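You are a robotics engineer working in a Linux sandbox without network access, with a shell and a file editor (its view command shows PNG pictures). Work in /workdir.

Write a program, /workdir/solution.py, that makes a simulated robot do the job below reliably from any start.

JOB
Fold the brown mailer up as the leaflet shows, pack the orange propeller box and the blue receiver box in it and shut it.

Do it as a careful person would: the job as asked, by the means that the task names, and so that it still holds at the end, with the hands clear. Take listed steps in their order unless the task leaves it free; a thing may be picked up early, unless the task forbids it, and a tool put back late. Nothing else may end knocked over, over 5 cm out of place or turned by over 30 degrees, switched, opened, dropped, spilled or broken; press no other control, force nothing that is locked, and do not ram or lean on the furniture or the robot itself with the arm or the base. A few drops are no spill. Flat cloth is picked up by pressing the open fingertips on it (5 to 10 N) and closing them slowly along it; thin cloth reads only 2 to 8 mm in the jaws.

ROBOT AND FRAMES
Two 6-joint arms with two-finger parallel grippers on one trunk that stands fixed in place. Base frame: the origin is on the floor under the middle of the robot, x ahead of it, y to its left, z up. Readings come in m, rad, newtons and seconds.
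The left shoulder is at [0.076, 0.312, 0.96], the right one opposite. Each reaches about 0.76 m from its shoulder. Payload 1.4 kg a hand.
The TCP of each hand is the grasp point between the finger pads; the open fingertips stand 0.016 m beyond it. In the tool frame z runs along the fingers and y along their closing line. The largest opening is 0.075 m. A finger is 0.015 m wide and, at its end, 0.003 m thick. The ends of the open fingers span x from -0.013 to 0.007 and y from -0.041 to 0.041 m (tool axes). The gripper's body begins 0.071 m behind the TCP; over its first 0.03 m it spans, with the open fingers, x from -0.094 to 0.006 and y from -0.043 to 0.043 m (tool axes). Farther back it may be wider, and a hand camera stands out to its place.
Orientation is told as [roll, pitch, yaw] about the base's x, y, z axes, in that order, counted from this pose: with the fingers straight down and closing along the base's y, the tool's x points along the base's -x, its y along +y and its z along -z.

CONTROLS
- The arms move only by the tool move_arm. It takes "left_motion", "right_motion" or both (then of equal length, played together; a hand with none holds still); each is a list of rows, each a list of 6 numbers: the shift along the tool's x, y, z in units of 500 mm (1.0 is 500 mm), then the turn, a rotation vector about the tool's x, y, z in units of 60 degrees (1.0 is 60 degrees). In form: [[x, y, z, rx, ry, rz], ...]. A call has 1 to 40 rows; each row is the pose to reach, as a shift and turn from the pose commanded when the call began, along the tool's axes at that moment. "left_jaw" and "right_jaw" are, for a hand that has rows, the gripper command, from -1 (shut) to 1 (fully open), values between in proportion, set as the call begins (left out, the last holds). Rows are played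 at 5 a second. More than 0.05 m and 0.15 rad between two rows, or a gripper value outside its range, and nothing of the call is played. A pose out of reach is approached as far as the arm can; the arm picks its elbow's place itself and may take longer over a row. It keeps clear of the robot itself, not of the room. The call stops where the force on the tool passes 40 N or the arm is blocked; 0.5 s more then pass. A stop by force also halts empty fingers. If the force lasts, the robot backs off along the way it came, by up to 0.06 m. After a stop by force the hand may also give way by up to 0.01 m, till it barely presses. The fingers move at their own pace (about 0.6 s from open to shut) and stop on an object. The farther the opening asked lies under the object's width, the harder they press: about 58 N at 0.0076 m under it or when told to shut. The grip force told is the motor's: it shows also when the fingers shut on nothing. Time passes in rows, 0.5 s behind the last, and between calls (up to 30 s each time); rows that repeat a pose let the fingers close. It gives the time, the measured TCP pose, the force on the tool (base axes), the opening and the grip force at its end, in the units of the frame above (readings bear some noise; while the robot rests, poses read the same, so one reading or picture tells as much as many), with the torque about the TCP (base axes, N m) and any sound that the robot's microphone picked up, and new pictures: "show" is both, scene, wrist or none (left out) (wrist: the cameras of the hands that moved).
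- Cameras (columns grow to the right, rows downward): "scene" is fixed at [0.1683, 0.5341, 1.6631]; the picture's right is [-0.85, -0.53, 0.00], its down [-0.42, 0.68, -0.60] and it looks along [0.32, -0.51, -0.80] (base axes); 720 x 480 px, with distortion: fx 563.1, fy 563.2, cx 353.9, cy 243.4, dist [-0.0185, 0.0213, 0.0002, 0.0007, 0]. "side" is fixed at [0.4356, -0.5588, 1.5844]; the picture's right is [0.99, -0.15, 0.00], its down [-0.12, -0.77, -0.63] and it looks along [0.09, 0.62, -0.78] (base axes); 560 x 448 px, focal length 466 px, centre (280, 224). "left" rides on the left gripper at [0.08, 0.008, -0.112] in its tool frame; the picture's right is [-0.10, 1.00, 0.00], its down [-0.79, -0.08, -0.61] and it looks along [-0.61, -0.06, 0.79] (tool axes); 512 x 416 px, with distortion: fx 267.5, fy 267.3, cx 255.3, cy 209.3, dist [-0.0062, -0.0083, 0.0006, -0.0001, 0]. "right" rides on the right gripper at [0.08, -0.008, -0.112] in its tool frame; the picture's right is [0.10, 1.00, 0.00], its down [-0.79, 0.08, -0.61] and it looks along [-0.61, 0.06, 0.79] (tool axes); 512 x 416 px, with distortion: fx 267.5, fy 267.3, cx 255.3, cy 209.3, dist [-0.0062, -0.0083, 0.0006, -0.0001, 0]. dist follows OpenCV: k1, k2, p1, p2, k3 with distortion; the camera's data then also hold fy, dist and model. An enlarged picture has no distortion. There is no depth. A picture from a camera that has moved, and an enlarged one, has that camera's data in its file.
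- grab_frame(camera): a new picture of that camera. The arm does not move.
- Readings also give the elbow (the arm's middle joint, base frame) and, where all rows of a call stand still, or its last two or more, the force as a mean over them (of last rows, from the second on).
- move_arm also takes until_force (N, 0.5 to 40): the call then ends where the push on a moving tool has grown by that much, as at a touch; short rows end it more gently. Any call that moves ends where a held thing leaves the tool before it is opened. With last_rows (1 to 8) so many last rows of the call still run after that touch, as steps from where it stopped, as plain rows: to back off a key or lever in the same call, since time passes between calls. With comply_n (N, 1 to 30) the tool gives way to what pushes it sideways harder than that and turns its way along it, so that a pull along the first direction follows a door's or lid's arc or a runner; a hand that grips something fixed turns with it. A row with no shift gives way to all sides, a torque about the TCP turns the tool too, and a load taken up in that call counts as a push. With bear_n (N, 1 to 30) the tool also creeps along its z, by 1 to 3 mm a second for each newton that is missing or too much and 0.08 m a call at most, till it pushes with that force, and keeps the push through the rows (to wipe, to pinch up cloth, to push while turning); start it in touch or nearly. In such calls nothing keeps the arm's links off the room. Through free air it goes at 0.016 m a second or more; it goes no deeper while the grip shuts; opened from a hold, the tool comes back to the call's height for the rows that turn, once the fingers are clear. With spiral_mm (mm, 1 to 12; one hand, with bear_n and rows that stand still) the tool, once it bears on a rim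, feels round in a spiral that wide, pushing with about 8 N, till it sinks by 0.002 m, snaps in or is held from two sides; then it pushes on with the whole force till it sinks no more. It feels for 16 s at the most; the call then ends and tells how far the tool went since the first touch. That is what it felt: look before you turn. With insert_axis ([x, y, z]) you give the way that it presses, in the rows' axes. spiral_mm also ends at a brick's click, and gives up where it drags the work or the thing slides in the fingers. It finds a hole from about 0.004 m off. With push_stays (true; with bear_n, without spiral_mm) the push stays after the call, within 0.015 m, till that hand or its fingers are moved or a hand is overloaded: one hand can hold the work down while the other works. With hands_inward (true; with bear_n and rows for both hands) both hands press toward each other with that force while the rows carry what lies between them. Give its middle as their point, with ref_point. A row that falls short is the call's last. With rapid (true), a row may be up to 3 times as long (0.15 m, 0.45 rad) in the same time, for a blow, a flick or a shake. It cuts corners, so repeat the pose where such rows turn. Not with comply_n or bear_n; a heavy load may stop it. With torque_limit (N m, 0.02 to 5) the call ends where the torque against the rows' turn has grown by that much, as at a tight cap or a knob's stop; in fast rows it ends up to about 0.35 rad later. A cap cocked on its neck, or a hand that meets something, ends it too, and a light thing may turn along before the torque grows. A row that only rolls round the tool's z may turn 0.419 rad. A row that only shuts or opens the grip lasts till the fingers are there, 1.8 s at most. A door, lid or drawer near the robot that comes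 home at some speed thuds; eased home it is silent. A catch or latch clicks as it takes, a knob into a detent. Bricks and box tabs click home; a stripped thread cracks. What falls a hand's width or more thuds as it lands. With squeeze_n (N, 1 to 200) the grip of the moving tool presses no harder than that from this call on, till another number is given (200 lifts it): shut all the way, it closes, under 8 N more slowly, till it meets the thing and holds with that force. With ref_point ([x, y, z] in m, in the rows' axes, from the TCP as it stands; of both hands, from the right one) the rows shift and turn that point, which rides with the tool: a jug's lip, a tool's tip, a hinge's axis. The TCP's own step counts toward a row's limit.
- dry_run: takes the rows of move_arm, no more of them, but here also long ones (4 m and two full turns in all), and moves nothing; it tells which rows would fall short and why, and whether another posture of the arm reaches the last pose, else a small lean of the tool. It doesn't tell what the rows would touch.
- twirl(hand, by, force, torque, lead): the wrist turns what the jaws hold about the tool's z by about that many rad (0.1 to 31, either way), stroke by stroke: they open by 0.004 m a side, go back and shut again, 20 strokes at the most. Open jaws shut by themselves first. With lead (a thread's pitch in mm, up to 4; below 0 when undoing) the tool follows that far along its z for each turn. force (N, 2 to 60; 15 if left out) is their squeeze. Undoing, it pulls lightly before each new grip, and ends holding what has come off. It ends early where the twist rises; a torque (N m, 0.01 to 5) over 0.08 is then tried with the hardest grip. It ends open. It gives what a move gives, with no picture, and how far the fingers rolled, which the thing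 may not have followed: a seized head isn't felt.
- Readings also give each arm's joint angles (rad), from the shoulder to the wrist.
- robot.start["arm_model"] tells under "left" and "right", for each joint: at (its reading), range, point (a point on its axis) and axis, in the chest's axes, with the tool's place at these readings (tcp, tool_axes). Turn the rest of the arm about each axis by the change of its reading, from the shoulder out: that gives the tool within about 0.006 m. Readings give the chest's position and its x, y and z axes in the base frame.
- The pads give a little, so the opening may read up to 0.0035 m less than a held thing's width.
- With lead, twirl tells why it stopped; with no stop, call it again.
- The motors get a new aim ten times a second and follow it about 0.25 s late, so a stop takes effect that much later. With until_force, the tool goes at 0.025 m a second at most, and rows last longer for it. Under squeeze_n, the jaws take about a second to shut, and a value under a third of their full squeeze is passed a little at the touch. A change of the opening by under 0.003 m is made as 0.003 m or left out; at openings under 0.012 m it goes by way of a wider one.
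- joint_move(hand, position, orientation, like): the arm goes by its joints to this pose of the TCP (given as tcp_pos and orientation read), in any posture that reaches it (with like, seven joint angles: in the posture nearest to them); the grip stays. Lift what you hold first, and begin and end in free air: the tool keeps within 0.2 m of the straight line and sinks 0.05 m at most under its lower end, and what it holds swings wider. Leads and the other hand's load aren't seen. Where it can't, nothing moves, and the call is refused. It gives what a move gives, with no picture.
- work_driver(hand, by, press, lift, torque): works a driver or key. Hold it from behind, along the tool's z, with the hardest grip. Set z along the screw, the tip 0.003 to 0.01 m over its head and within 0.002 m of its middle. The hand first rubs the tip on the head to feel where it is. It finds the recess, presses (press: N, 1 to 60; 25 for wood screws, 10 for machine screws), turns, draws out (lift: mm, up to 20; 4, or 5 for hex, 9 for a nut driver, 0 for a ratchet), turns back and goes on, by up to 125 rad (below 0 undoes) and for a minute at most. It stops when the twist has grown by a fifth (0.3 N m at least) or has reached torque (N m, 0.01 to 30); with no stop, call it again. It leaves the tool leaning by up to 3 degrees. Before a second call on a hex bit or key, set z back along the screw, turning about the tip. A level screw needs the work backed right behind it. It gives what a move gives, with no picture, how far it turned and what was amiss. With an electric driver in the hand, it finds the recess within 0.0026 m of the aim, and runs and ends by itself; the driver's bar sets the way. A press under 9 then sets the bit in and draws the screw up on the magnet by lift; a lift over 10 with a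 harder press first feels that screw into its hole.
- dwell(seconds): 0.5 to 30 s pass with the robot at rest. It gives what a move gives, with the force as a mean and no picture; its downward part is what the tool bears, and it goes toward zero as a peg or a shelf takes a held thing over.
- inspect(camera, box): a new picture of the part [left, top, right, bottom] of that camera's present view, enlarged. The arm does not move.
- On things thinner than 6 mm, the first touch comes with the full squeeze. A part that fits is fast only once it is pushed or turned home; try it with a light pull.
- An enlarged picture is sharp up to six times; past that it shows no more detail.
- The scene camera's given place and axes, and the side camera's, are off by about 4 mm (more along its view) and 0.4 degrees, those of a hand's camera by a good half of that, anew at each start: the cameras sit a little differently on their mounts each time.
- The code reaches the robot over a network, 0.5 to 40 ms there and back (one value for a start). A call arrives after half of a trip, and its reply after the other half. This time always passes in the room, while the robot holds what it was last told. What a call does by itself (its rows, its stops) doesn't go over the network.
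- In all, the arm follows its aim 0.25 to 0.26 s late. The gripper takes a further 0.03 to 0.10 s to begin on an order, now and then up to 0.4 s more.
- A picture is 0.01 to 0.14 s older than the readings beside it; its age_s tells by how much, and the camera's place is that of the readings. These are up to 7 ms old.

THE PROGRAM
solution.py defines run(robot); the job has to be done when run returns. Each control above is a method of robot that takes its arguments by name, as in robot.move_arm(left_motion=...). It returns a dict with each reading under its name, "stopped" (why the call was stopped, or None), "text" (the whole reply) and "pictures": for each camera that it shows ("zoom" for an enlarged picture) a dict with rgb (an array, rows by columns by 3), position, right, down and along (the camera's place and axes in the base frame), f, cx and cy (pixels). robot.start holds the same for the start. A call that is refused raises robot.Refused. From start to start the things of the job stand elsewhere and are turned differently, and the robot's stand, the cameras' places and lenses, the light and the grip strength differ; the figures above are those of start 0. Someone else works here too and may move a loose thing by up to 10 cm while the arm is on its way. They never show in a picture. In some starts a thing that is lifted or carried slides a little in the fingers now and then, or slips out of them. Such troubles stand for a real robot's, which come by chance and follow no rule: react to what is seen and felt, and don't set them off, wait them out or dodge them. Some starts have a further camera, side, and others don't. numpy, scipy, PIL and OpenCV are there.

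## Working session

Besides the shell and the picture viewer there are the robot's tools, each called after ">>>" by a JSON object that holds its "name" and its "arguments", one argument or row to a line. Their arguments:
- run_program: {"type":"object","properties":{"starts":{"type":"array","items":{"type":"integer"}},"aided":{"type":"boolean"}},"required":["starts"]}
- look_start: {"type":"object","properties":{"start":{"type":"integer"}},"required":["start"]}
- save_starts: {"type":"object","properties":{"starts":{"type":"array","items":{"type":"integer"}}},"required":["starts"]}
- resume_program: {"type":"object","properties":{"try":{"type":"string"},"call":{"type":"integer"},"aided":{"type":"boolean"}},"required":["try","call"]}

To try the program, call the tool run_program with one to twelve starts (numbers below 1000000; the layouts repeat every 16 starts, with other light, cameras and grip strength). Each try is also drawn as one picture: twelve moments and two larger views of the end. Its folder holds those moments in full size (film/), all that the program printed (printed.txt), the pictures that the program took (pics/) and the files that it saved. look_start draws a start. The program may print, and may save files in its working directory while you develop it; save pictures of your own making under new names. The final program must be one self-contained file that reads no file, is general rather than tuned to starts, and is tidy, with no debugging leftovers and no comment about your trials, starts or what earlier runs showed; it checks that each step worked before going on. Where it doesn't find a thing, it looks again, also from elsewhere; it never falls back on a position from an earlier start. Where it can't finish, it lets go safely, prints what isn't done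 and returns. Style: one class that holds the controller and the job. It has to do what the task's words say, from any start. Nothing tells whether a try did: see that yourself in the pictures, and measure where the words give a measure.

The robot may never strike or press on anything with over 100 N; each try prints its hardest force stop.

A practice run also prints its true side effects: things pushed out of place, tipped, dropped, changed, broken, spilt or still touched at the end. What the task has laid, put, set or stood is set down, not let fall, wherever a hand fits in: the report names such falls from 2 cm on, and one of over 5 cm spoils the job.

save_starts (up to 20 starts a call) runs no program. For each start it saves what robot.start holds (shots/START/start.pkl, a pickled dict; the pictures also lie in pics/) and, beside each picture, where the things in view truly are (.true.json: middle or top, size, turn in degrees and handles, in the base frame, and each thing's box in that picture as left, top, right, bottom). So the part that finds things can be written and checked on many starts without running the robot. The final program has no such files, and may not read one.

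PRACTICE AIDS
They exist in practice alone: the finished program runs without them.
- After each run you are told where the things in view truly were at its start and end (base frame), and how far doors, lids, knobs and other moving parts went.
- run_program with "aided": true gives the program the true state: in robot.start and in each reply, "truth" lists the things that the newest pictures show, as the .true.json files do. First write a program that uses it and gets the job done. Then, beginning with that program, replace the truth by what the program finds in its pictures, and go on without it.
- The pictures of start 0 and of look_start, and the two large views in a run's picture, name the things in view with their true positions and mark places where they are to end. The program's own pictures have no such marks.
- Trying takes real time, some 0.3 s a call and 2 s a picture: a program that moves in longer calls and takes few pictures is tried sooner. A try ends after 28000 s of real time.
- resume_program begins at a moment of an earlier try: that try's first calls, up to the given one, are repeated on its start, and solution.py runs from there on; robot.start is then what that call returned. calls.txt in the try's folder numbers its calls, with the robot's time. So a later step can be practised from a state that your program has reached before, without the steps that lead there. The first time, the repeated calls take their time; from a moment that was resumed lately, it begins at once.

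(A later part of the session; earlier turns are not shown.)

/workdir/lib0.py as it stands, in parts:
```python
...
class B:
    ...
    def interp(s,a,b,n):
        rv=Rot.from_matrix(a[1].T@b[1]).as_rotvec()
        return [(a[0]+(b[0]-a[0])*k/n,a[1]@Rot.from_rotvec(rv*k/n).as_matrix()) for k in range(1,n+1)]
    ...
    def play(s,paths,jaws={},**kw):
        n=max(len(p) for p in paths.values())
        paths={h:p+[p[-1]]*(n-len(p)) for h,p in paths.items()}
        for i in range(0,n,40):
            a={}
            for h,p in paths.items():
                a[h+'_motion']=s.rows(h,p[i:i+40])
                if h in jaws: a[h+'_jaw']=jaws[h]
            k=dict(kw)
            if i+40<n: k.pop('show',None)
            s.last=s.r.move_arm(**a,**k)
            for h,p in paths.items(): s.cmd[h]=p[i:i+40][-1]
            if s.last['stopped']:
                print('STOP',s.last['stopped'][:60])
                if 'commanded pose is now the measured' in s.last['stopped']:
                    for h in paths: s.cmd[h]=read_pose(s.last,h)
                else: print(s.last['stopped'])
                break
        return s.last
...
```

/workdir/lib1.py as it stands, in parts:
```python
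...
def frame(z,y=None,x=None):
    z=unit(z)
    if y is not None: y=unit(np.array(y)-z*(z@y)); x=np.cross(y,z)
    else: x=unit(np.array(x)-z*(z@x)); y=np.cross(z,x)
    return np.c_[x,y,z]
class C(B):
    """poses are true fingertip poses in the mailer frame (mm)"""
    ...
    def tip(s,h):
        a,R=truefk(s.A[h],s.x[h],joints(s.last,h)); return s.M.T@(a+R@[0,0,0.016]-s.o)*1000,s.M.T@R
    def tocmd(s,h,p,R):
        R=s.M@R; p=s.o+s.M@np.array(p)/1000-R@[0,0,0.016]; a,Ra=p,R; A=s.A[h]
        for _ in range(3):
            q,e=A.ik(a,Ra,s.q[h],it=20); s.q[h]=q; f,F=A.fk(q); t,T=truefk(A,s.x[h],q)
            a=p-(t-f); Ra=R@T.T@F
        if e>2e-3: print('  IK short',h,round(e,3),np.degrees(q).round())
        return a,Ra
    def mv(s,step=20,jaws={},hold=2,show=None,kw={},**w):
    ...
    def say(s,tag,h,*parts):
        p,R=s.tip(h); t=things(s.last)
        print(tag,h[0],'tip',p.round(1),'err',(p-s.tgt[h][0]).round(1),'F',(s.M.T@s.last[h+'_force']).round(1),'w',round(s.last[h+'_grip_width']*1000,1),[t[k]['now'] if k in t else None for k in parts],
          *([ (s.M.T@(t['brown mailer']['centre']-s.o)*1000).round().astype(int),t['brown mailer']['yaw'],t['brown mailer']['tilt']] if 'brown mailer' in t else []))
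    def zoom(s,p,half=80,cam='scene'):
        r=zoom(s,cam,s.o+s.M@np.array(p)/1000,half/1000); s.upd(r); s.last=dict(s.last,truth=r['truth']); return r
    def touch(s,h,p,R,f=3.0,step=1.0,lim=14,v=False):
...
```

```bash
cd /workdir; cat > e4.py <<'E'
def run(robot):
    b=C(robot,2)
    Rr=frame([-.35,0.1,-1],x=[1,-.3,0]); P=('front wall','left front ear')
    b.mv(right=[([60,25,120],Rr),([60,25,14],Rr)],jaws={'right':-1},step=35)
    pr=b.touch('right',[60,25,8],Rr,f=12); b.say('hold','right')
    X=-45
    def pose(th,r):
        t=np.radians(th); tilt=np.radians(np.interp(th,[0,90,150],[20,20,0]))
        n=np.array([0,-np.sin(t),-np.cos(t)])
        return np.array([X,-51-r*np.cos(t),1.5+r*np.sin(t)])+n*3*min(1,th/60),frame([0.1,np.sin(tilt),-np.cos(tilt)],x=[-1,0,0])
    R=pose(0,50)[1]
    b.mv(left=[([X,-114,70],R),([X,-114,8],R)],jaws={'left':-1},step=35)
    p=b.touch('left',[X,-114,5],R,f=2.5); b.say('down','left')
    b.mv(left=(p+[0,12,0.5],R),step=2); b.say('push','left')
    cur=0
    for top in (30,60,90,110,130,150):
        rr=lambda a:np.interp(a,[0,30,70],[51,50,44])
        b.mv(left=[pose(a,rr(a)) for a in np.arange(cur+5,top+1,5)],step=3,hold=3); b.zoom([-20,-50,20]); b.say(f'{top} on','left',*P)
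        if top<90: cur=top; continue
        cur=top-65
        b.mv(left=[pose(a,44) for a in np.arange(top-5,cur-1,-5)],step=5); b.zoom([-20,-50,20]); b.say(f'{top} off','left',*P)
        robot.dwell(seconds=10); b.zoom([-20,-50,20]); b.say(f'{top} 10s','left',*P)
E
cat lib0.py calc.py lib1.py e4.py > solution.py
```

```text
(no output)
```

>>> {"name": "run_program", "arguments": {
  "starts": [2],
  "aided": true
}}

```text
start 2: the program ran to its end; ended at 109 s after 42 calls; force stops 0; side effects: spares mailer is still touched; picture: runs/011_start2/film.png
truly, at the start (base frame, m): brown mailer middle [0.392, -0.06, 0.741], turned -84.0 degrees; orange propeller box middle [0.579, 0.179, 0.748], turned 143.0 degrees; brown mailer inside top [0.396, -0.06, 0.742], turned -84.0 degrees; blue receiver box middle [0.53, -0.328, 0.748], turned -76.0 degrees; arm middle [0.406, 0.555, 0.763], turned -140.0 degrees; gold thumb nut middle [0.459, 0.546, 0.768], turned -90.0 degrees; top deck middle [0.459, 0.6, 0.766], turned -90.0 degrees; carbon bottom plate middle [0.459, 0.6, 0.754], turned -90.0 degrees; scrap tray middle [0.469, 0.345, 0.755], turned -90.0 degrees; arm middle [0.512, 0.555, 0.763], turned -40.0 degrees; arm middle [0.406, 0.645, 0.763], turned 140.0 degrees; gold thumb nut middle [0.459, 0.654, 0.768], turned -90.0 degrees; quadcopter motor middle [0.334, -0.57, 0.754], turned 30.0 degrees; quadcopter motor middle [0.334, -0.635, 0.754], turned -50.0 degrees; yellow flight battery middle [0.409, -0.565, 0.75], turned -78.0 degrees; arm middle [0.512, 0.645, 0.763], turned 40.0 degrees
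truly, at the end (base frame, m): brown mailer middle [0.392, -0.06, 0.741], turned -84.0 degrees; orange propeller box middle [0.579, 0.179, 0.748], turned 143.0 degrees; brown mailer inside top [0.396, -0.059, 0.742], turned -84.0 degrees; blue receiver box middle [0.53, -0.328, 0.748], turned -76.0 degrees; brown mailer right outer wall middle [0.405, -0.174, 0.741], turned to 0.0 degrees (shut 90.0, open 0.0); brown mailer right back ear middle [0.481, -0.156, 0.741], turned to 0.0 degrees (shut 90.0, open 0.0); brown mailer front wall middle [0.314, -0.068, 0.741], turned to 0.0 degrees (shut 90.0, open 0.0); brown mailer back wall middle [0.472, -0.051, 0.741], turned to 0.0 degrees (shut 90.0, open 0.0); brown mailer right wall top middle [0.408, -0.204, 0.741], turned to -0.0 degrees (shut 90.0, open 0.0); brown mailer left front ear middle [0.304, 0.037, 0.741], turned to -0.0 degrees (shut 90.0, open 0.0); brown mailer right front ear middle [0.326, -0.173, 0.741], turned to 0.0 degrees (shut 90.0, open 0.0); brown mailer right inner wall middle [0.411, -0.234, 0.741], turned to -0.0 degrees (shut 90.0, open 0.0); brown mailer left outer wall middle [0.38, 0.054, 0.741], turned to -0.0 degrees (shut 90.0, open 0.0); brown mailer right lid wing middle [0.561, -0.141, 0.741], turned to 0.0 degrees (shut 90.0, open 0.0); brown mailer lid middle [0.549, -0.043, 0.741], turned to -0.0 degrees (shut 90.0, open 0.0); brown mailer left wall top middle [0.377, 0.085, 0.741], turned to -0.0 degrees (shut 90.0, open 0.0)
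truly, parts that move: brown mailer right outer wall turns from 90 (shut) to 0 (open) degrees: -0 at the start, -0 to -0 on the way, 0 at the end; brown mailer right back ear turns from 90 (shut) to 0 (open) degrees: 0 at the start, 0 to 0 on the way, 0 at the end; brown mailer back wall turns from 90 (shut) to 0 (open) degrees: -0 at the start, -0 to -0 on the way, 0 at the end; brown mailer right wall top turns from 90 (shut) to 0 (open) degrees: -0 at the start, -0 to -0 on the way, -0 at the end; brown mailer right front ear turns from 90 (shut) to 0 (open) degrees: -0 at the start, -0 to -0 on the way, 0 at the end; brown mailer front wall turns from 90 (shut) to 0 (open) degrees: 0 at the start, 0 to 0 on the way, 0 at the end; brown mailer right inner wall turns from 90 (shut) to 0 (open) degrees: -0 at the start, -0 to -0 on the way, -0 at the end; brown mailer right lid wing turns from 90 (shut) to 0 (open) degrees: 0 at the start, 0 to 0 on the way, 0 at the end
hold r tip [60.2 24.3  5.7] err [ 0.2 -0.7  4.7] F [ 0.1 -3.8 12.3] w 0.0 [] [0 0 1] -84.0 0
down l tip [ -44.6 -113.9    4.3] err [0.4 0.1 1.3] F [-0.1  1.1  2.6] w 0.0 [] [0 0 1] -84.0 0
push l tip [ -44.9 -105.5    5. ] err [ 0.1 -3.5  1.5] F [-0.6 -1.5  1.4] w 0.0 [] [0 0 1] -84.0 0
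30 on l tip [-44.2 -96.5  24.2] err [ 0.8 -1.4 -1. ] F [ 0.5 -0.1 -0.6] w 0.0 [0.0, -0.0] [0 0 1] -84.0 0
60 on l tip [-46.1 -77.   38.4] err [-1.1 -0.7 -1. ] F [ 0.5 -1.  -0.8] w 0.0 [0.0, -0.0] [0 0 1] -84.0 0
90 on l tip [-45.6 -53.2  46.7] err [-0.6  0.8  1.2] F [-1.6 -0.6 -1.3] w 0.0 [0.0, -0.0] [0 0 1] -84.0 0
90 off l tip [-45.  -91.8  19.7] err [ 0.  -0.4  0.7] F [ 0.1 -0.5  0.8] w 0.0 [0.0, -0.0] [0 0 1] -84.0 0
90 10s l tip [-45.  -91.8  19.7] err [ 0.  -0.4  0.7] F [ 0.1 -0.5  0.8] w 0.0 [0.0, -0.0] [0 0 1] -84.0 0
110 on l tip [-44.6 -45.4  46.4] err [ 0.4 -6.6  2.5] F [-1.9 -1.3  0.1] w 0.0 [0.0, -0.0] [0 0 1] -84.0 0
110 off l tip [-44.9 -89.9  31.2] err [ 0.1 -6.2  0.2] F [0.4 0.9 0.6] w 0.0 [0.0, -0.0] [0 0 1] -84.0 0
110 10s l tip [-44.9 -89.9  31.2] err [ 0.1 -6.2  0.2] F [0.4 0.9 0.6] w 0.0 [0.0, -0.0] [0 0 1] -84.0 0
130 on l tip [-44.8 -45.   45.7] err [  0.2 -20.    8.6] F [-0.6 -0.1  0.8] w 0.0 [0.0, -0.0] [0 0 1] -84.0 0
130 off l tip [-44.3 -92.9  40.4] err [  0.7 -20.6   0.3] F [ 1.2 -0.6  0.4] w 0.0 [0.0, -0.0] [0 0 1] -84.0 0
130 10s l tip [-44.3 -92.9  40.4] err [  0.7 -20.6   0.3] F [ 1.2 -0.6  0.4] w 0.0 [0.0, -0.0] [0 0 1] -84.0 0
150 on l tip [-44.3 -45.   47.6] err [  0.7 -30.6  21.5] F [-2.   0.   0.2] w 0.0 [0.0, -0.0] [0 0 1] -84.0 0
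150 off l tip [-43.  -91.6  54. ] err [  2.  -33.7   8.9] F [0.2 0.2 0. ] w 0.0 [0.0, -0.0] [0 0 1] -84.0 0
150 10s l tip [-43.  -91.6  54. ] err [  2.  -33.7   8.9] F [0.2 0.2 0. ] w 0.0 [0.0, -0.0] [0 0 1] -84.0 0
```

```bash
cd /workdir; python3 - <<'E'
s=open('lib0.py').read()
s=s.replace("            if s.last['stopped']:","            if not s.last['text'].startswith('time_s') and not s.last['stopped']: print('NOTE',s.last['text'].split('time_s')[0])\n            if s.last['stopped']:")
open('lib0.py','w').write(s)
s=open('e4.py').read()
s=s.replace("Rr=frame([-.35,0.1,-1],x=[1,-.3,0])","Rr=frame([-.8,0.1,-1],x=[0,-1,0])").replace("[60,25,","[70,25,").replace("X=-45","X=-60").replace("[0.1,np.sin","[0.25,np.sin").replace("f=2.5); b.say('down','left')","f=6); b.say('down','left'); p[2]=b.tip('left')[0][2]-1").replace("[70,25,8]","[70,25,12]").replace("[70,25,14]","[70,25,18]")
s=s.replace("b.say(f'{top} on','left',*P)","b.say(f'{top} on','left',*P)\n        if top==30 and b.seen['front wall']['now']<10: return")
open('e4.py','w').write(s)
E
cat lib0.py calc.py lib1.py e4.py > solution.py
```

```text
(no output)
```

>>> {"name": "run_program", "arguments": {
  "starts": [2],
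  "aided": true
}}

```text
start 2: the program ran to its end; ended at 31 s after 23 calls; force stops 0; side effects: spares mailer is still touched; picture: runs/012_start2/film.png
truly, at the start (base frame, m): brown mailer middle [0.392, -0.06, 0.741], turned -84.0 degrees; orange propeller box middle [0.579, 0.179, 0.748], turned 143.0 degrees; brown mailer inside top [0.396, -0.06, 0.742], turned -84.0 degrees; blue receiver box middle [0.53, -0.328, 0.748], turned -76.0 degrees; arm middle [0.406, 0.555, 0.763], turned -140.0 degrees; gold thumb nut middle [0.459, 0.546, 0.768], turned -90.0 degrees; top deck middle [0.459, 0.6, 0.766], turned -90.0 degrees; carbon bottom plate middle [0.459, 0.6, 0.754], turned -90.0 degrees; scrap tray middle [0.469, 0.345, 0.755], turned -90.0 degrees; arm middle [0.512, 0.555, 0.763], turned -40.0 degrees; arm middle [0.406, 0.645, 0.763], turned 140.0 degrees; gold thumb nut middle [0.459, 0.654, 0.768], turned -90.0 degrees; quadcopter motor middle [0.334, -0.57, 0.754], turned 30.0 degrees; quadcopter motor middle [0.334, -0.635, 0.754], turned -50.0 degrees; yellow flight battery middle [0.409, -0.565, 0.75], turned -78.0 degrees; arm middle [0.512, 0.645, 0.763], turned 40.0 degrees
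truly, at the end (base frame, m): brown mailer middle [0.392, -0.059, 0.741], turned -84.0 degrees; orange propeller box middle [0.579, 0.179, 0.748], turned 143.0 degrees; brown mailer inside top [0.396, -0.059, 0.742], turned -84.0 degrees; blue receiver box middle [0.53, -0.328, 0.748], turned -76.0 degrees; brown mailer right outer wall middle [0.404, -0.173, 0.741], turned to 0.0 degrees (shut 90.0, open 0.0); brown mailer right back ear middle [0.48, -0.156, 0.741], turned to 0.0 degrees (shut 90.0, open 0.0); brown mailer left front ear middle [0.303, 0.037, 0.741], turned to -0.0 degrees (shut 90.0, open 0.0); brown mailer front wall middle [0.313, -0.068, 0.741], turned to 0.0 degrees (shut 90.0, open 0.0); brown mailer right wall top middle [0.407, -0.204, 0.741], turned to -0.0 degrees (shut 90.0, open 0.0); brown mailer back wall middle [0.471, -0.051, 0.741], turned to 0.0 degrees (shut 90.0, open 0.0); brown mailer right inner wall middle [0.41, -0.234, 0.741], turned to -0.0 degrees (shut 90.0, open 0.0); brown mailer right front ear middle [0.326, -0.173, 0.741], turned to 0.0 degrees (shut 90.0, open 0.0); brown mailer left outer wall middle [0.38, 0.054, 0.741], turned to -0.0 degrees (shut 90.0, open 0.0); brown mailer right lid wing middle [0.56, -0.141, 0.741], turned to 0.0 degrees (shut 90.0, open 0.0); brown mailer left wall top middle [0.377, 0.085, 0.741], turned to -0.0 degrees (shut 90.0, open 0.0); brown mailer lid middle [0.549, -0.043, 0.741], turned to -0.0 degrees (shut 90.0, open 0.0)
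truly, parts that move: brown mailer right outer wall turns from 90 (shut) to 0 (open) degrees: -0 at the start, -0 to -0 on the way, 0 at the end; brown mailer right back ear turns from 90 (shut) to 0 (open) degrees: 0 at the start, 0 to 0 on the way, 0 at the end; brown mailer right wall top turns from 90 (shut) to 0 (open) degrees: -0 at the start, -0 to -0 on the way, -0 at the end; brown mailer back wall turns from 90 (shut) to 0 (open) degrees: -0 at the start, -0 to -0 on the way, 0 at the end; brown mailer right inner wall turns from 90 (shut) to 0 (open) degrees: -0 at the start, -0 to -0 on the way, -0 at the end; brown mailer right front ear turns from 90 (shut) to 0 (open) degrees: -0 at the start, -0 to -0 on the way, 0 at the end; brown mailer front wall turns from 90 (shut) to 0 (open) degrees: 0 at the start, 0 to 0 on the way, 0 at the end; brown mailer right lid wing turns from 90 (shut) to 0 (open) degrees: 0 at the start, 0 to 0 on the way, 0 at the end
hold r tip [68.1 24.6  4. ] err [-1.9 -0.4  5. ] F [ 1.8 -1.2  5.7] w 0.0 [] [0 0 1] -84.0 0
down l tip [ -60.1 -114.5    4.3] err [-0.1 -0.5  2.3] F [-0.4 -1.9  6.2] w 0.0 [] [0 0 1] -84.0 0
push l tip [ -60.5 -111.6    4.6] err [-0.5 -9.6  0.8] F [-2.4 -7.1  9.7] w 0.0 [] [0 0 1] -84.0 0
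30 on l tip [-59.3 -96.1  24.4] err [ 0.7 -1.  -0.8] F [ 1.   0.7 -1.3] w 0.0 [0.0, -0.0] [-1  0  1] -84.0 0
```

```bash
cd /workdir; sed -i 's/\[0,90,150\],\[20,20,0\]/[0,10,50,90,150],[0,0,20,20,0]/' e4.py; cat lib0.py calc.py lib1.py e4.py > solution.py
```

```text
(no output)
```

>>> {"name": "run_program", "arguments": {
  "starts": [2],
  "aided": true
}}

```text
start 2: the program ran to its end; ended at 34 s after 26 calls; force stops 0; side effects: spares mailer is still touched; picture: runs/013_start2/film.png
truly, at the start (base frame, m): brown mailer middle [0.392, -0.06, 0.741], turned -84.0 degrees; orange propeller box middle [0.579, 0.179, 0.748], turned 143.0 degrees; brown mailer inside top [0.396, -0.06, 0.742], turned -84.0 degrees; blue receiver box middle [0.53, -0.328, 0.748], turned -76.0 degrees; arm middle [0.406, 0.555, 0.763], turned -140.0 degrees; gold thumb nut middle [0.459, 0.546, 0.768], turned -90.0 degrees; top deck middle [0.459, 0.6, 0.766], turned -90.0 degrees; carbon bottom plate middle [0.459, 0.6, 0.754], turned -90.0 degrees; scrap tray middle [0.469, 0.345, 0.755], turned -90.0 degrees; arm middle [0.512, 0.555, 0.763], turned -40.0 degrees; arm middle [0.406, 0.645, 0.763], turned 140.0 degrees; gold thumb nut middle [0.459, 0.654, 0.768], turned -90.0 degrees; quadcopter motor middle [0.334, -0.57, 0.754], turned 30.0 degrees; quadcopter motor middle [0.334, -0.635, 0.754], turned -50.0 degrees; yellow flight battery middle [0.409, -0.565, 0.75], turned -78.0 degrees; arm middle [0.512, 0.645, 0.763], turned 40.0 degrees
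truly, at the end (base frame, m): brown mailer middle [0.392, -0.059, 0.741], turned -84.0 degrees; orange propeller box middle [0.579, 0.179, 0.748], turned 143.0 degrees; brown mailer inside top [0.396, -0.059, 0.742], turned -84.0 degrees; blue receiver box middle [0.53, -0.328, 0.748], turned -76.0 degrees; brown mailer right outer wall middle [0.404, -0.173, 0.741], turned to 0.0 degrees (shut 90.0, open 0.0); brown mailer right back ear middle [0.48, -0.156, 0.741], turned to 0.0 degrees (shut 90.0, open 0.0); brown mailer left front ear middle [0.304, 0.038, 0.741], turned to 0.0 degrees (shut 90.0, open 0.0); brown mailer front wall middle [0.313, -0.067, 0.741], turned to 0.8 degrees (shut 90.0, open 0.0); brown mailer right wall top middle [0.407, -0.204, 0.741], turned to -0.0 degrees (shut 90.0, open 0.0); brown mailer back wall middle [0.471, -0.051, 0.741], turned to 0.0 degrees (shut 90.0, open 0.0); brown mailer right inner wall middle [0.41, -0.234, 0.741], turned to -0.0 degrees (shut 90.0, open 0.0); brown mailer right front ear middle [0.325, -0.172, 0.741], turned to 0.0 degrees (shut 90.0, open 0.0); brown mailer left outer wall middle [0.381, 0.055, 0.741], turned to 0.0 degrees (shut 90.0, open 0.0); brown mailer right lid wing middle [0.56, -0.141, 0.741], turned to 0.0 degrees (shut 90.0, open 0.0); brown mailer left wall top middle [0.377, 0.086, 0.741], turned to -0.0 degrees (shut 90.0, open 0.0); brown mailer lid middle [0.549, -0.043, 0.741], turned to -0.0 degrees (shut 90.0, open 0.0)
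truly, parts that move: brown mailer right outer wall turns from 90 (shut) to 0 (open) degrees: -0 at the start, -0 to -0 on the way, 0 at the end; brown mailer right back ear turns from 90 (shut) to 0 (open) degrees: 0 at the start, 0 to 0 on the way, 0 at the end; brown mailer right wall top turns from 90 (shut) to 0 (open) degrees: -0 at the start, -0 to -0 on the way, -0 at the end; brown mailer back wall turns from 90 (shut) to 0 (open) degrees: -0 at the start, -0 to -0 on the way, 0 at the end; brown mailer right inner wall turns from 90 (shut) to 0 (open) degrees: -0 at the start, -0 to -0 on the way, -0 at the end; brown mailer right front ear turns from 90 (shut) to 0 (open) degrees: -0 at the start, -0 to -0 on the way, 0 at the end; brown mailer front wall turns from 90 (shut) to 0 (open) degrees: 0 at the start, 0 to 0.8 on the way, 0.8 at the end; brown mailer right lid wing turns from 90 (shut) to 0 (open) degrees: 0 at the start, 0 to 0 on the way, 0 at the end
hold r tip [67.6 24.6  4. ] err [-2.4 -0.4  5. ] F [ 1.9 -1.4  6. ] w 0.0 [] [0 0 1] -84.0 0
down l tip [ -59.7 -114.2    2.5] err [ 0.3 -0.2  3.5] F [-1.  -1.1  7.7] w 0.0 [] [-1  0  1] -84.0 0
push l tip [ -61.  -106.7    3. ] err [-1.  -4.7  1. ] F [-1.3 -2.   0.7] w 0.0 [] [-1  0  1] -84.0 0
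30 on l tip [-60.8 -95.5  24.4] err [-0.8 -0.5 -0.8] F [ 1.5  1.6 -0.5] w 0.0 [0.8, 0.0] [-1  0  1] -84.0 0
```

```bash
cd /workdir; sed -i 's/p+\[0,12,0.5\]/p+[0,22,0.5]/; s/\[0,30,70\],\[51,50,44\]/[0,30,70],[41,41,42]/; s/for top in (30,60/for top in (5,10,20,30,45,60/; s/44) for a in/42) for a in/' e4.py; cat lib0.py calc.py lib1.py e4.py > solution.py
```

```text
(no output)
```

>>> {"name": "run_program", "arguments": {
  "starts": [2],
  "aided": true
}}

```text
start 2: the program ran to its end; ended at 38 s after 32 calls; force stops 0; side effects: spares mailer is still touched; picture: runs/014_start2/film.png
truly, at the start (base frame, m): brown mailer middle [0.392, -0.06, 0.741], turned -84.0 degrees; orange propeller box middle [0.579, 0.179, 0.748], turned 143.0 degrees; brown mailer inside top [0.396, -0.06, 0.742], turned -84.0 degrees; blue receiver box middle [0.53, -0.328, 0.748], turned -76.0 degrees; arm middle [0.406, 0.555, 0.763], turned -140.0 degrees; gold thumb nut middle [0.459, 0.546, 0.768], turned -90.0 degrees; top deck middle [0.459, 0.6, 0.766], turned -90.0 degrees; carbon bottom plate middle [0.459, 0.6, 0.754], turned -90.0 degrees; scrap tray middle [0.469, 0.345, 0.755], turned -90.0 degrees; arm middle [0.512, 0.555, 0.763], turned -40.0 degrees; arm middle [0.406, 0.645, 0.763], turned 140.0 degrees; gold thumb nut middle [0.459, 0.654, 0.768], turned -90.0 degrees; quadcopter motor middle [0.334, -0.57, 0.754], turned 30.0 degrees; quadcopter motor middle [0.334, -0.635, 0.754], turned -50.0 degrees; yellow flight battery middle [0.409, -0.565, 0.75], turned -78.0 degrees; arm middle [0.512, 0.645, 0.763], turned 40.0 degrees
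truly, at the end (base frame, m): brown mailer middle [0.397, -0.057, 0.741], turned -87.0 degrees; orange propeller box middle [0.579, 0.179, 0.748], turned 143.0 degrees; brown mailer inside top [0.401, -0.056, 0.742], turned -87.0 degrees; blue receiver box middle [0.53, -0.328, 0.748], turned -76.0 degrees; brown mailer right outer wall middle [0.402, -0.171, 0.741], turned to 0.0 degrees (shut 90.0, open 0.0); brown mailer right back ear middle [0.479, -0.159, 0.741], turned to 0.0 degrees (shut 90.0, open 0.0); brown mailer front wall middle [0.318, -0.06, 0.741], turned to 0.1 degrees (shut 90.0, open 0.0); brown mailer left front ear middle [0.314, 0.045, 0.741], turned to 0.0 degrees (shut 90.0, open 0.0); brown mailer right wall top middle [0.404, -0.202, 0.741], turned to -0.0 degrees (shut 90.0, open 0.0); brown mailer back wall middle [0.476, -0.053, 0.741], turned to 0.0 degrees (shut 90.0, open 0.0); brown mailer right inner wall middle [0.405, -0.232, 0.741], turned to -0.0 degrees (shut 90.0, open 0.0); brown mailer right front ear middle [0.324, -0.166, 0.741], turned to 0.0 degrees (shut 90.0, open 0.0); brown mailer left outer wall middle [0.392, 0.058, 0.741], turned to -0.0 degrees (shut 90.0, open 0.0); brown mailer right lid wing middle [0.56, -0.148, 0.741], turned to 0.0 degrees (shut 90.0, open 0.0); brown mailer left wall top middle [0.39, 0.088, 0.741], turned to 0.0 degrees (shut 90.0, open 0.0); brown mailer lid middle [0.555, -0.049, 0.741], turned to -0.0 degrees (shut 90.0, open 0.0)
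truly, parts that move: brown mailer right outer wall turns from 90 (shut) to 0 (open) degrees: -0 at the start, -0 to -0 on the way, 0 at the end; brown mailer right back ear turns from 90 (shut) to 0 (open) degrees: 0 at the start, 0 to 0 on the way, 0 at the end; brown mailer right wall top turns from 90 (shut) to 0 (open) degrees: -0 at the start, -0 to -0 on the way, -0 at the end; brown mailer back wall turns from 90 (shut) to 0 (open) degrees: -0 at the start, -0 to -0 on the way, 0 at the end; brown mailer right inner wall turns from 90 (shut) to 0 (open) degrees: -0 at the start, -0 to -0 on the way, -0 at the end; brown mailer right front ear turns from 90 (shut) to 0 (open) degrees: -0 at the start, -0 to -0 on the way, 0 at the end; brown mailer front wall turns from 90 (shut) to 0 (open) degrees: 0 at the start, 0 to 0.1 on the way, 0.1 at the end; brown mailer right lid wing turns from 90 (shut) to 0 (open) degrees: 0 at the start, 0 to 0 on the way, 0 at the end
hold r tip [67.6 24.1  3.8] err [-2.4 -0.9  4.8] F [ 1.  -0.6  6.5] w 0.0 [] [0 0 1] -84.0 0
down l tip [ -59.7 -114.3    3. ] err [ 0.3 -0.3  4. ] F [-1.3 -1.4  7.5] w 0.0 [] [-1  0  1] -84.0 0
push l tip [-62.1 -97.9   2.8] err [-2.1 -5.9  0.3] F [-1.  -1.5  0.6] w 0.0 [] [-3  4  1] -87.0 0
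5 on l tip [-61.  -97.4   4. ] err [-1.  -5.5 -0.9] F [-0.1 -1.3 -0.3] w 0.0 [0.0, 0.0] [-2  5  1] -87.0 0
10 on l tip [-59.9 -93.9   8.2] err [ 0.1 -2.4  0. ] F [-0.2  0.7 -1. ] w 0.0 [0.1, 0.0] [-2  5  1] -87.0 0
20 on l tip [-60.6 -90.5  15.4] err [-0.6 -0.6  0.9] F [ 1.1  0.5 -1.2] w 0.0 [0.1, 0.0] [-2  5  1] -87.0 0
30 on l tip [-61.2 -87.5  20.8] err [-1.2 -0.3  0.1] F [ 0.9 -0.2  0.2] w 0.0 [0.1, 0.0] [-2  5  1] -87.0 0
```

```bash
cd /workdir; sed -i 's/\[70,25,/[-22,35,/g; s/X=-60/X=-22/; s/\[0.25,np.sin/[0.5,np.sin/; s/\[-.8,0.1,-1\]/[-.55,0.0,-1]/; s/p+\[0,22,0.5\]/p+[0,19,0.5]/; s/\[41,41,42\]/[44,43,42]/' e4.py; sed -i 's/lim=14/lim=18/' lib1.py; cat lib0.py calc.py lib1.py e4.py > solution.py
```

```text
(no output)
```

>>> {"name": "run_program", "arguments": {
  "starts": [2],
  "aided": true
}}

```text
start 2: the program ran to its end; ended at 41 s after 35 calls; force stops 0; side effects: spares mailer is still touched; picture: runs/015_start2/film.png
truly, at the start (base frame, m): brown mailer middle [0.392, -0.06, 0.741], turned -84.0 degrees; orange propeller box middle [0.579, 0.179, 0.748], turned 143.0 degrees; brown mailer inside top [0.396, -0.06, 0.742], turned -84.0 degrees; blue receiver box middle [0.53, -0.328, 0.748], turned -76.0 degrees; arm middle [0.406, 0.555, 0.763], turned -140.0 degrees; gold thumb nut middle [0.459, 0.546, 0.768], turned -90.0 degrees; top deck middle [0.459, 0.6, 0.766], turned -90.0 degrees; carbon bottom plate middle [0.459, 0.6, 0.754], turned -90.0 degrees; scrap tray middle [0.469, 0.345, 0.755], turned -90.0 degrees; arm middle [0.512, 0.555, 0.763], turned -40.0 degrees; arm middle [0.406, 0.645, 0.763], turned 140.0 degrees; gold thumb nut middle [0.459, 0.654, 0.768], turned -90.0 degrees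; quadcopter motor middle [0.334, -0.57, 0.754], turned 30.0 degrees; quadcopter motor middle [0.334, -0.635, 0.754], turned -50.0 degrees; yellow flight battery middle [0.409, -0.565, 0.75], turned -78.0 degrees; arm middle [0.512, 0.645, 0.763], turned 40.0 degrees
truly, at the end (base frame, m): brown mailer middle [0.392, -0.058, 0.741], turned -84.0 degrees; orange propeller box middle [0.579, 0.179, 0.748], turned 143.0 degrees; brown mailer inside top [0.396, -0.057, 0.742], turned -84.0 degrees; blue receiver box middle [0.53, -0.328, 0.748], turned -76.0 degrees; brown mailer front wall middle [0.314, -0.066, 0.741], turned to 0.1 degrees (shut 90.0, open 0.0); brown mailer back wall middle [0.472, -0.05, 0.741], turned to 0.0 degrees (shut 90.0, open 0.0); brown mailer left front ear middle [0.304, 0.039, 0.741], turned to 0.0 degrees (shut 90.0, open 0.0); brown mailer left back ear middle [0.459, 0.055, 0.741], turned to 0.0 degrees (shut 90.0, open 0.0); brown mailer left outer wall middle [0.381, 0.056, 0.741], turned to 0.0 degrees (shut 90.0, open 0.0); brown mailer lid middle [0.55, -0.042, 0.741], turned to 0.0 degrees (shut 90.0, open 0.0); brown mailer right back ear middle [0.481, -0.155, 0.741], turned to 0.0 degrees (shut 90.0, open 0.0); brown mailer left wall top middle [0.378, 0.087, 0.741], turned to -0.0 degrees (shut 90.0, open 0.0); brown mailer right front ear middle [0.326, -0.171, 0.741], turned to -0.0 degrees (shut 90.0, open 0.0); brown mailer right outer wall middle [0.404, -0.172, 0.741], turned to 0.0 degrees (shut 90.0, open 0.0); brown mailer left lid wing middle [0.541, 0.057, 0.741], turned to 0.0 degrees (shut 90.0, open 0.0); brown mailer left inner wall middle [0.374, 0.117, 0.741], turned to -0.0 degrees (shut 90.0, open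 0.0)
truly, parts that move: brown mailer back wall turns from 90 (shut) to 0 (open) degrees: -0 at the start, -0 to 0.7 on the way, 0 at the end; brown mailer left back ear turns from 90 (shut) to 0 (open) degrees: 0 at the start, 0 to 0 on the way, 0 at the end; brown mailer left outer wall turns from 90 (shut) to 0 (open) degrees: -0 at the start, -0 to -0 on the way, 0 at the end; brown mailer lid turns from 90 (shut) to 0 (open) degrees: -0 at the start, -0 to -0 on the way, 0 at the end; brown mailer front wall turns from 90 (shut) to 0 (open) degrees: 0 at the start, 0 to 5.9 on the way, 0.1 at the end; brown mailer right back ear turns from 90 (shut) to 0 (open) degrees: 0 at the start, 0 to 0 on the way, 0 at the end; brown mailer left wall top turns from 90 (shut) to 0 (open) degrees: -0 at the start, -0 to -0 on the way, -0 at the end; brown mailer right outer wall turns from 90 (shut) to 0 (open) degrees: -0 at the start, -0 to -0 on the way, 0 at the end
hold r tip [-24.2  33.5   3.2] err [-2.2 -1.5  8.2] F [ 4.6  0.2 11.8] w 0.0 [] [0 0 1] -84.0 0
down l tip [ -23.  -115.6    3. ] err [-1.  -1.6  3. ] F [-2.8 -1.3  6.5] w 0.0 [] [-1  0  1] -84.0 0
push l tip [ -23.9 -104.2    3.7] err [-1.9 -9.2  1.1] F [-2.6 -3.3  2.9] w 0.0 [] [-1  0  1] -84.0 0
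5 on l tip [ -23.3 -104.4    4.4] err [-1.3 -9.7 -0.6] F [ 1.2 -1.8 -0.8] w 0.0 [-0.0, 0.0] [-1  0  1] -84.0 0
10 on l tip [ -24.6 -104.6    5.9] err [ -2.6 -10.5  -2.7] F [ 0.8 -3.6 -1. ] w 0.0 [2.3, 0.0] [-1  0  1] -84.0 0
20 on l tip [ -25.3 -103.4   12.1] err [ -3.3 -11.4  -3.3] F [-0.2 -2.6 -1.6] w 0.0 [5.9, 0.0] [-2  0  2] -84.0 1
30 on l tip [-21.7 -89.2  21.7] err [ 0.3 -0.2 -0. ] F [ 0.8  0.9 -0.5] w 0.0 [0.1, 0.0] [-2  0  1] -84.0 0
```

```bash
cd /workdir; cat > e4.py <<'E'
def run(robot):
    b=C(robot,2)
    Rr=frame([-.55,0,-1],x=[0,-1,0]); P=('front wall','left front ear')
    X=-28; w=30
    b.mv(right=[([X+10,0,120],Rr),([X+10,0,14],Rr)],jaws={'right':-1},step=35)
    pr=b.touch('right',[X+10,0,6],Rr,f=12); b.say('hold','right')
    def lower(p,tilt):
        t=np.radians(tilt); R=frame([0.15,np.sin(t),-np.cos(t)],y=[0,-np.cos(t),-np.sin(t)])
        return np.array(p)-R[:,1]*w/2,R
    def pose(th,r):
        t=np.radians(th); tilt=np.interp(th,[0,5,25,60,90,150],[18,18,40,35,20,0])
        return lower([X,-51-r*np.cos(t),1.5+r*np.sin(t)],tilt)
    p,R=lower([X,-111,5],18)
    b.mv(left=[(p+[0,0,60],R),(p+[0,0,3],R)],jaws={'left':w/37.5-1},step=35)
    p=b.touch('left',p,R,f=6); b.say('down','left'); p[2]=b.tip('left')[0][2]-1
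    b.mv(left=(p+[0,15,0.5],R),step=2); b.say('push','left')
    cur=0
    for top in (5,10,20,30,45,60,90,110,130,150):
        rr=lambda a:np.interp(a,[0,30,70],[45,43,42])
        b.mv(left=[pose(a,rr(a)) for a in np.arange(cur+5,top+1,5)],step=3,hold=3); b.zoom([-20,-50,20]); b.say(f'{top} on','left',*P)
        if top==30 and b.seen['front wall']['now']<10: return
        if top<90: cur=top; continue
        cur=top-65
        b.mv(left=[pose(a,42) for a in np.arange(top-5,cur-1,-5)],step=5); b.zoom([-20,-50,20]); b.say(f'{top} off','left',*P)
        robot.dwell(seconds=10); b.zoom([-20,-50,20]); b.say(f'{top} 10s','left',*P)
E
cat lib0.py calc.py lib1.py e4.py > solution.py
```

```text
(no output)
```

>>> {"name": "run_program", "arguments": {
  "starts": [2],
  "aided": true
}}

```text
start 2: the program ran to its end; ended at 59 s after 42 calls; force stops 0; side effects: spares mailer is still touched; picture: runs/016_start2/film.png
truly, at the start (base frame, m): brown mailer middle [0.392, -0.06, 0.741], turned -84.0 degrees; orange propeller box middle [0.579, 0.179, 0.748], turned 143.0 degrees; brown mailer inside top [0.396, -0.06, 0.742], turned -84.0 degrees; blue receiver box middle [0.53, -0.328, 0.748], turned -76.0 degrees; arm middle [0.406, 0.555, 0.763], turned -140.0 degrees; gold thumb nut middle [0.459, 0.546, 0.768], turned -90.0 degrees; top deck middle [0.459, 0.6, 0.766], turned -90.0 degrees; carbon bottom plate middle [0.459, 0.6, 0.754], turned -90.0 degrees; scrap tray middle [0.469, 0.345, 0.755], turned -90.0 degrees; arm middle [0.512, 0.555, 0.763], turned -40.0 degrees; arm middle [0.406, 0.645, 0.763], turned 140.0 degrees; gold thumb nut middle [0.459, 0.654, 0.768], turned -90.0 degrees; quadcopter motor middle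 [0.334, -0.57, 0.754], turned 30.0 degrees; quadcopter motor middle [0.334, -0.635, 0.754], turned -50.0 degrees; yellow flight battery middle [0.409, -0.565, 0.75], turned -78.0 degrees; arm middle [0.512, 0.645, 0.763], turned 40.0 degrees
truly, at the end (base frame, m): brown mailer middle [0.392, -0.059, 0.741], turned -84.0 degrees; orange propeller box middle [0.579, 0.179, 0.748], turned 143.0 degrees; brown mailer inside top [0.396, -0.058, 0.742], turned -84.0 degrees; blue receiver box middle [0.53, -0.328, 0.748], turned -76.0 degrees; brown mailer back wall middle [0.471, -0.05, 0.741], turned to 0.0 degrees (shut 90.0, open 0.0); brown mailer front wall middle [0.313, -0.067, 0.741], turned to 0.0 degrees (shut 90.0, open 0.0); brown mailer left outer wall middle [0.379, 0.055, 0.741], turned to 0.0 degrees (shut 90.0, open 0.0); brown mailer left back ear middle [0.458, 0.054, 0.741], turned to 0.0 degrees (shut 90.0, open 0.0); brown mailer left front ear middle [0.303, 0.038, 0.741], turned to 0.0 degrees (shut 90.0, open 0.0); brown mailer left wall top middle [0.376, 0.086, 0.741], turned to -0.0 degrees (shut 90.0, open 0.0); brown mailer right outer wall middle [0.404, -0.173, 0.741], turned to 0.0 degrees (shut 90.0, open 0.0); brown mailer right back ear middle [0.48, -0.156, 0.741], turned to 0.0 degrees (shut 90.0, open 0.0); brown mailer right front ear middle [0.325, -0.172, 0.741], turned to 0.0 degrees (shut 90.0, open 0.0); brown mailer left inner wall middle [0.373, 0.116, 0.741], turned to -0.0 degrees (shut 90.0, open 0.0); brown mailer lid middle [0.549, -0.042, 0.741], turned to -0.0 degrees (shut 90.0, open 0.0); brown mailer right wall top middle [0.407, -0.203, 0.741], turned to -0.0 degrees (shut 90.0, open 0.0)
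truly, parts that move: brown mailer back wall turns from 90 (shut) to 0 (open) degrees: -0 at the start, -0 to -0 on the way, 0 at the end; brown mailer front wall turns from 90 (shut) to 0 (open) degrees: 0 at the start, 0 to 0 on the way, 0 at the end; brown mailer left outer wall turns from 90 (shut) to 0 (open) degrees: -0 at the start, -0 to -0 on the way, 0 at the end; brown mailer left back ear turns from 90 (shut) to 0 (open) degrees: 0 at the start, 0 to 0 on the way, 0 at the end; brown mailer left front ear turns from 90 (shut) to 0 (open) degrees: -0 at the start, -0 to -0 on the way, 0 at the end; brown mailer left wall top turns from 90 (shut) to 0 (open) degrees: -0 at the start, -0 to -0 on the way, -0 at the end; brown mailer right outer wall turns from 90 (shut) to 0 (open) degrees: -0 at the start, -0 to -0 on the way, 0 at the end; brown mailer right back ear turns from 90 (shut) to 0 (open) degrees: 0 at the start, 0 to 0 on the way, 0 at the end
.1 [ 58.  21. 122.  17. 104. 147.]
  IK short left 0.1 [ 58.  21. 122.  17. 104. 147.]
  IK short left 0.1 [ 58.  22. 123.  16. 104. 147.]
  IK short left 0.1 [ 58.  22. 123.  15. 104. 147.]
  IK short left 0.1 [ 58.  23. 123.  15. 104. 147.]
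  IK short left 0.1 [ 58.  23. 123.  14. 104. 147.]
  IK short left 0.1 [ 58.  24. 123.  14. 104. 147.]
  IK short left 0.1 [ 58.  24. 124.  13. 104. 147.]
  IK short left 0.1 [ 58.  25. 124.  12. 104. 147.]
  IK short left 0.1 [ 58.  25. 124.  12. 104. 147.]
  IK short left 0.1 [ 58.  25. 124.  11. 104. 147.]
  IK short left 0.1 [ 58.  26. 124.  10. 104. 147.]
  IK short left 0.1 [ 58.  26. 124.  10. 104. 147.]
  IK short left 0.1 [ 58.  27. 125.   9. 104. 147.]
  IK short left 0.1 [ 58.  27. 125.   9. 104. 147.]
  IK short left 0.1 [ 58.  28. 125.   8. 104. 147.]
  IK short left 0.1 [ 58.  28. 125.   7. 104. 147.]
  IK short left 0.1 [ 58.  29. 125.   7. 104. 147.]
  IK short left 0.1 [ 58.  29. 125.   6. 104. 147.]
  IK short left 0.1 [ 58.  30. 125.   5. 104. 147.]
  IK short left 0.1 [ 58.  31. 125.   5. 104. 147.]
5 on l tip [-112.1  -62.3   89.5] err [-84.1  18.9  79.5] F [ 0.1 -0.7  1.5] w 30.0 [0.0, 0.0] [-1  0  1] -84.0 0
  IK short left 0.101 [ 59.  30. 126.   4. 106. 147.]
  IK short left 0.102 [ 59.  30. 126.   3. 107. 147.]
  IK short left 0.103 [ 60.  30. 127.   2. 108. 147.]
  IK short left 0.103 [ 61.  29. 128.   1. 110. 148.]
10 on l tip [-111.4  -62.6   94.1] err [-83.4  18.3  78.9] F [-0.2  0.3 -0.8] w 30.0 [0.0, 0.0] [-1  0  1] -84.0 0
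  IK short left 0.104 [ 61.  29. 128.   0. 111. 148.]
  IK short left 0.105 [ 62.  29. 129.  -0. 113. 148.]
  IK short left 0.105 [ 62.  29. 129.  -1. 114. 148.]
  IK short left 0.106 [ 63.  29. 130.  -2. 115. 148.]
  IK short left 0.106 [ 64.  29. 130.  -3. 117. 148.]
  IK short left 0.106 [ 64.  29. 131.  -4. 118. 148.]
  IK short left 0.107 [ 65.  29. 131.  -5. 120. 149.]
  IK short left 0.107 [ 65.  29. 132.  -6. 121. 149.]
20 on l tip [-110.3  -62.4  103.4] err [-82.3  17.3  78.5] F [2.  1.  0.1] w 30.0 [0.0, 0.0] [-1  0  1] -84.0 0
  IK short left 0.107 [ 66.  29. 132.  -7. 122. 149.]
  IK short left 0.107 [ 66.  29. 133.  -8. 124. 149.]
  IK short left 0.107 [ 67.  29. 133.  -9. 125. 149.]
  IK short left 0.107 [ 68.  29. 133. -10. 127. 149.]
  IK short left 0.106 [ 67.  29. 133.  -9. 126. 148.]
  IK short left 0.105 [ 67.  29. 133.  -9. 126. 148.]
30 on l tip [-109.   -58.9  111. ] err [-81.   17.7  78.5] F [2.2 1.1 0.3] w 30.0 [0.0, 0.0] [-1  0  1] -84.0 0
```

```bash
cd /workdir; grep -v "IK short" runs/016_start2/printed.txt | head -5 | cut -c1-400; sed -i 's/y=\[0,-np.cos(t),-np.sin(t)\]/y=[0,np.cos(t),np.sin(t)]/; s/np.array(p)-R\[:,1\]/np.array(p)+R[:,1]/' e4.py; sed -i "s/if e>2e-3: print('  IK short',h,round(e,3),np.degrees(q).round())/if e>2e-3: raise Exception(('IK short',h,round(e,3),np.degrees(q).round()))/" lib1.py; cat lib0.py calc.py lib1.py e4.py > solution.py
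```

```text
hold r tip [-20.5  -0.9   3.4] err [-2.5 -0.9  8.4] F [ 4.9  1.  13.3] w 0.0 [] [0 0 1] -84.0 0
down l tip [-117.4  -78.3   73.8] err [-89.4  18.5  81.2] F [ 0.5 -0.5  1.4] w 30.0 [] [-1  0  1] -84.0 0
push l tip [-106.1  -63.6  149.7] err [-78.1  18.1  76.4] F [ 0.5  0.8 -1.2] w 30.0 [] [-1  0  1] -84.0 0
5 on l tip [-112.1  -62.3   89.5] err [-84.1  18.9  79.5] F [ 0.1 -0.7  1.5] w 30.0 [0.0, 0.0] [-1  0  1] -84.0 0
10 on l tip [-111.4  -62.6   94.1] err [-83.4  18.3  78.9] F [-0.2  0.3 -0.8] w 30.0 [0.0, 0.0] [-1  0  1] -84.0 0
```

>>> {"name": "run_program", "arguments": {
  "starts": [2],
  "aided": true
}}

```text
start 2: the program ran to its end; ended at 34 s after 24 calls; force stops 0; side effects: spares mailer is still touched; picture: runs/017_start2/film.png
truly, at the start (base frame, m): brown mailer middle [0.392, -0.06, 0.741], turned -84.0 degrees; orange propeller box middle [0.579, 0.179, 0.748], turned 143.0 degrees; brown mailer inside top [0.396, -0.06, 0.742], turned -84.0 degrees; blue receiver box middle [0.53, -0.328, 0.748], turned -76.0 degrees; arm middle [0.406, 0.555, 0.763], turned -140.0 degrees; gold thumb nut middle [0.459, 0.546, 0.768], turned -90.0 degrees; top deck middle [0.459, 0.6, 0.766], turned -90.0 degrees; carbon bottom plate middle [0.459, 0.6, 0.754], turned -90.0 degrees; scrap tray middle [0.469, 0.345, 0.755], turned -90.0 degrees; arm middle [0.512, 0.555, 0.763], turned -40.0 degrees; arm middle [0.406, 0.645, 0.763], turned 140.0 degrees; gold thumb nut middle [0.459, 0.654, 0.768], turned -90.0 degrees; quadcopter motor middle [0.334, -0.57, 0.754], turned 30.0 degrees; quadcopter motor middle [0.334, -0.635, 0.754], turned -50.0 degrees; yellow flight battery middle [0.409, -0.565, 0.75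], turned -78.0 degrees; arm middle [0.512, 0.645, 0.763], turned 40.0 degrees
truly, at the end (base frame, m): brown mailer middle [0.398, -0.057, 0.741], turned -84.0 degrees; orange propeller box middle [0.579, 0.179, 0.748], turned 143.0 degrees; brown mailer inside top [0.402, -0.056, 0.742], turned -84.0 degrees; blue receiver box middle [0.53, -0.328, 0.748], turned -76.0 degrees; brown mailer front wall middle [0.319, -0.065, 0.741], turned to 0.3 degrees (shut 90.0, open 0.0); brown mailer back wall middle [0.477, -0.048, 0.741], turned to 0.0 degrees (shut 90.0, open 0.0); brown mailer left front ear middle [0.309, 0.04, 0.741], turned to 0.0 degrees (shut 90.0, open 0.0); brown mailer left outer wall middle [0.386, 0.057, 0.741], turned to 0.4 degrees (shut 90.0, open 0.0); brown mailer left back ear middle [0.464, 0.057, 0.741], turned to 0.4 degrees (shut 90.0, open 0.0); brown mailer left wall top middle [0.382, 0.088, 0.741], turned to -0.0 degrees (shut 90.0, open 0.0); brown mailer right outer wall middle [0.41, -0.171, 0.741], turned to 0.0 degrees (shut 90.0, open 0.0); brown mailer right front ear middle [0.331, -0.17, 0.741], turned to 0.1 degrees (shut 90.0, open 0.0); brown mailer right back ear middle [0.486, -0.153, 0.741], turned to 0.1 degrees (shut 90.0, open 0.0); brown mailer lid middle [0.555, -0.04, 0.741], turned to 0.0 degrees (shut 90.0, open 0.0); brown mailer left inner wall middle [0.379, 0.118, 0.742], turned to -0.0 degrees (shut 90.0, open 0.0); brown mailer right wall top middle [0.413, -0.201, 0.741], turned to -0.0 degrees (shut 90.0, open 0.0)
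truly, parts that move: brown mailer back wall turns from 90 (shut) to 0 (open) degrees: -0 at the start, -0 to -0 on the way, 0 at the end; brown mailer front wall turns from 90 (shut) to 0 (open) degrees: 0 at the start, 0 to 0.3 on the way, 0.3 at the end; brown mailer left outer wall turns from 90 (shut) to 0 (open) degrees: -0 at the start, -0 to 0.4 on the way, 0.4 at the end; brown mailer left back ear turns from 90 (shut) to 0 (open) degrees: 0 at the start, 0 to 0.4 on the way, 0.4 at the end; brown mailer left front ear turns from 90 (shut) to 0 (open) degrees: -0 at the start, -0 to -0 on the way, 0 at the end; brown mailer left wall top turns from 90 (shut) to 0 (open) degrees: -0 at the start, -0 to -0 on the way, -0 at the end; brown mailer right outer wall turns from 90 (shut) to 0 (open) degrees: -0 at the start, -0 to -0 on the way, 0 at the end; brown mailer right back ear turns from 90 (shut) to 0 (open) degrees: 0 at the start, 0 to 0.1 on the way, 0.1 at the end
hold r tip [-20.5  -0.9   3.4] err [-2.5 -0.9  8.4] F [ 4.9  1.  13.3] w 0.0 [] [0 0 1] -84.0 0
down l tip [ -6.5 -88.5  23.8] err [21.5  8.2 14.2] F [-5.6 -7.1 17.3] w 30.0 [] [0 0 1] -84.0 0
push l tip [-15.3 -86.6  28.9] err [12.7 -4.8  5.6] F [-1.7 -7.8 10.9] w 29.6 [] [-2  3  1] -84.0 0
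5 on l tip [-10.3 -83.   20.6] err [17.7 -1.8 10.6] F [-6.3 -9.9 16.1] w 29.6 [0.3, 0.0] [-2  5  1] -84.0 0
10 on l tip [-12.6 -77.9  24.1] err [15.4  3.   8.9] F [-3.6 -6.1 11.2] w 30.0 [0.3, 0.0] [-2  6  1] -84.0 0
20 on l tip [-23.3 -76.1  30.9] err [4.7 3.6 5.9] F [-2.7  0.3  5.2] w 30.4 [0.3, 0.0] [-2  6  1] -84.0 0
30 on l tip [-28.  -76.5  31.9] err [ 0.   0.1 -0.6] F [-0.8  0.5 -0.7] w 30.0 [0.3, 0.0] [-2  6  1] -84.0 0
```

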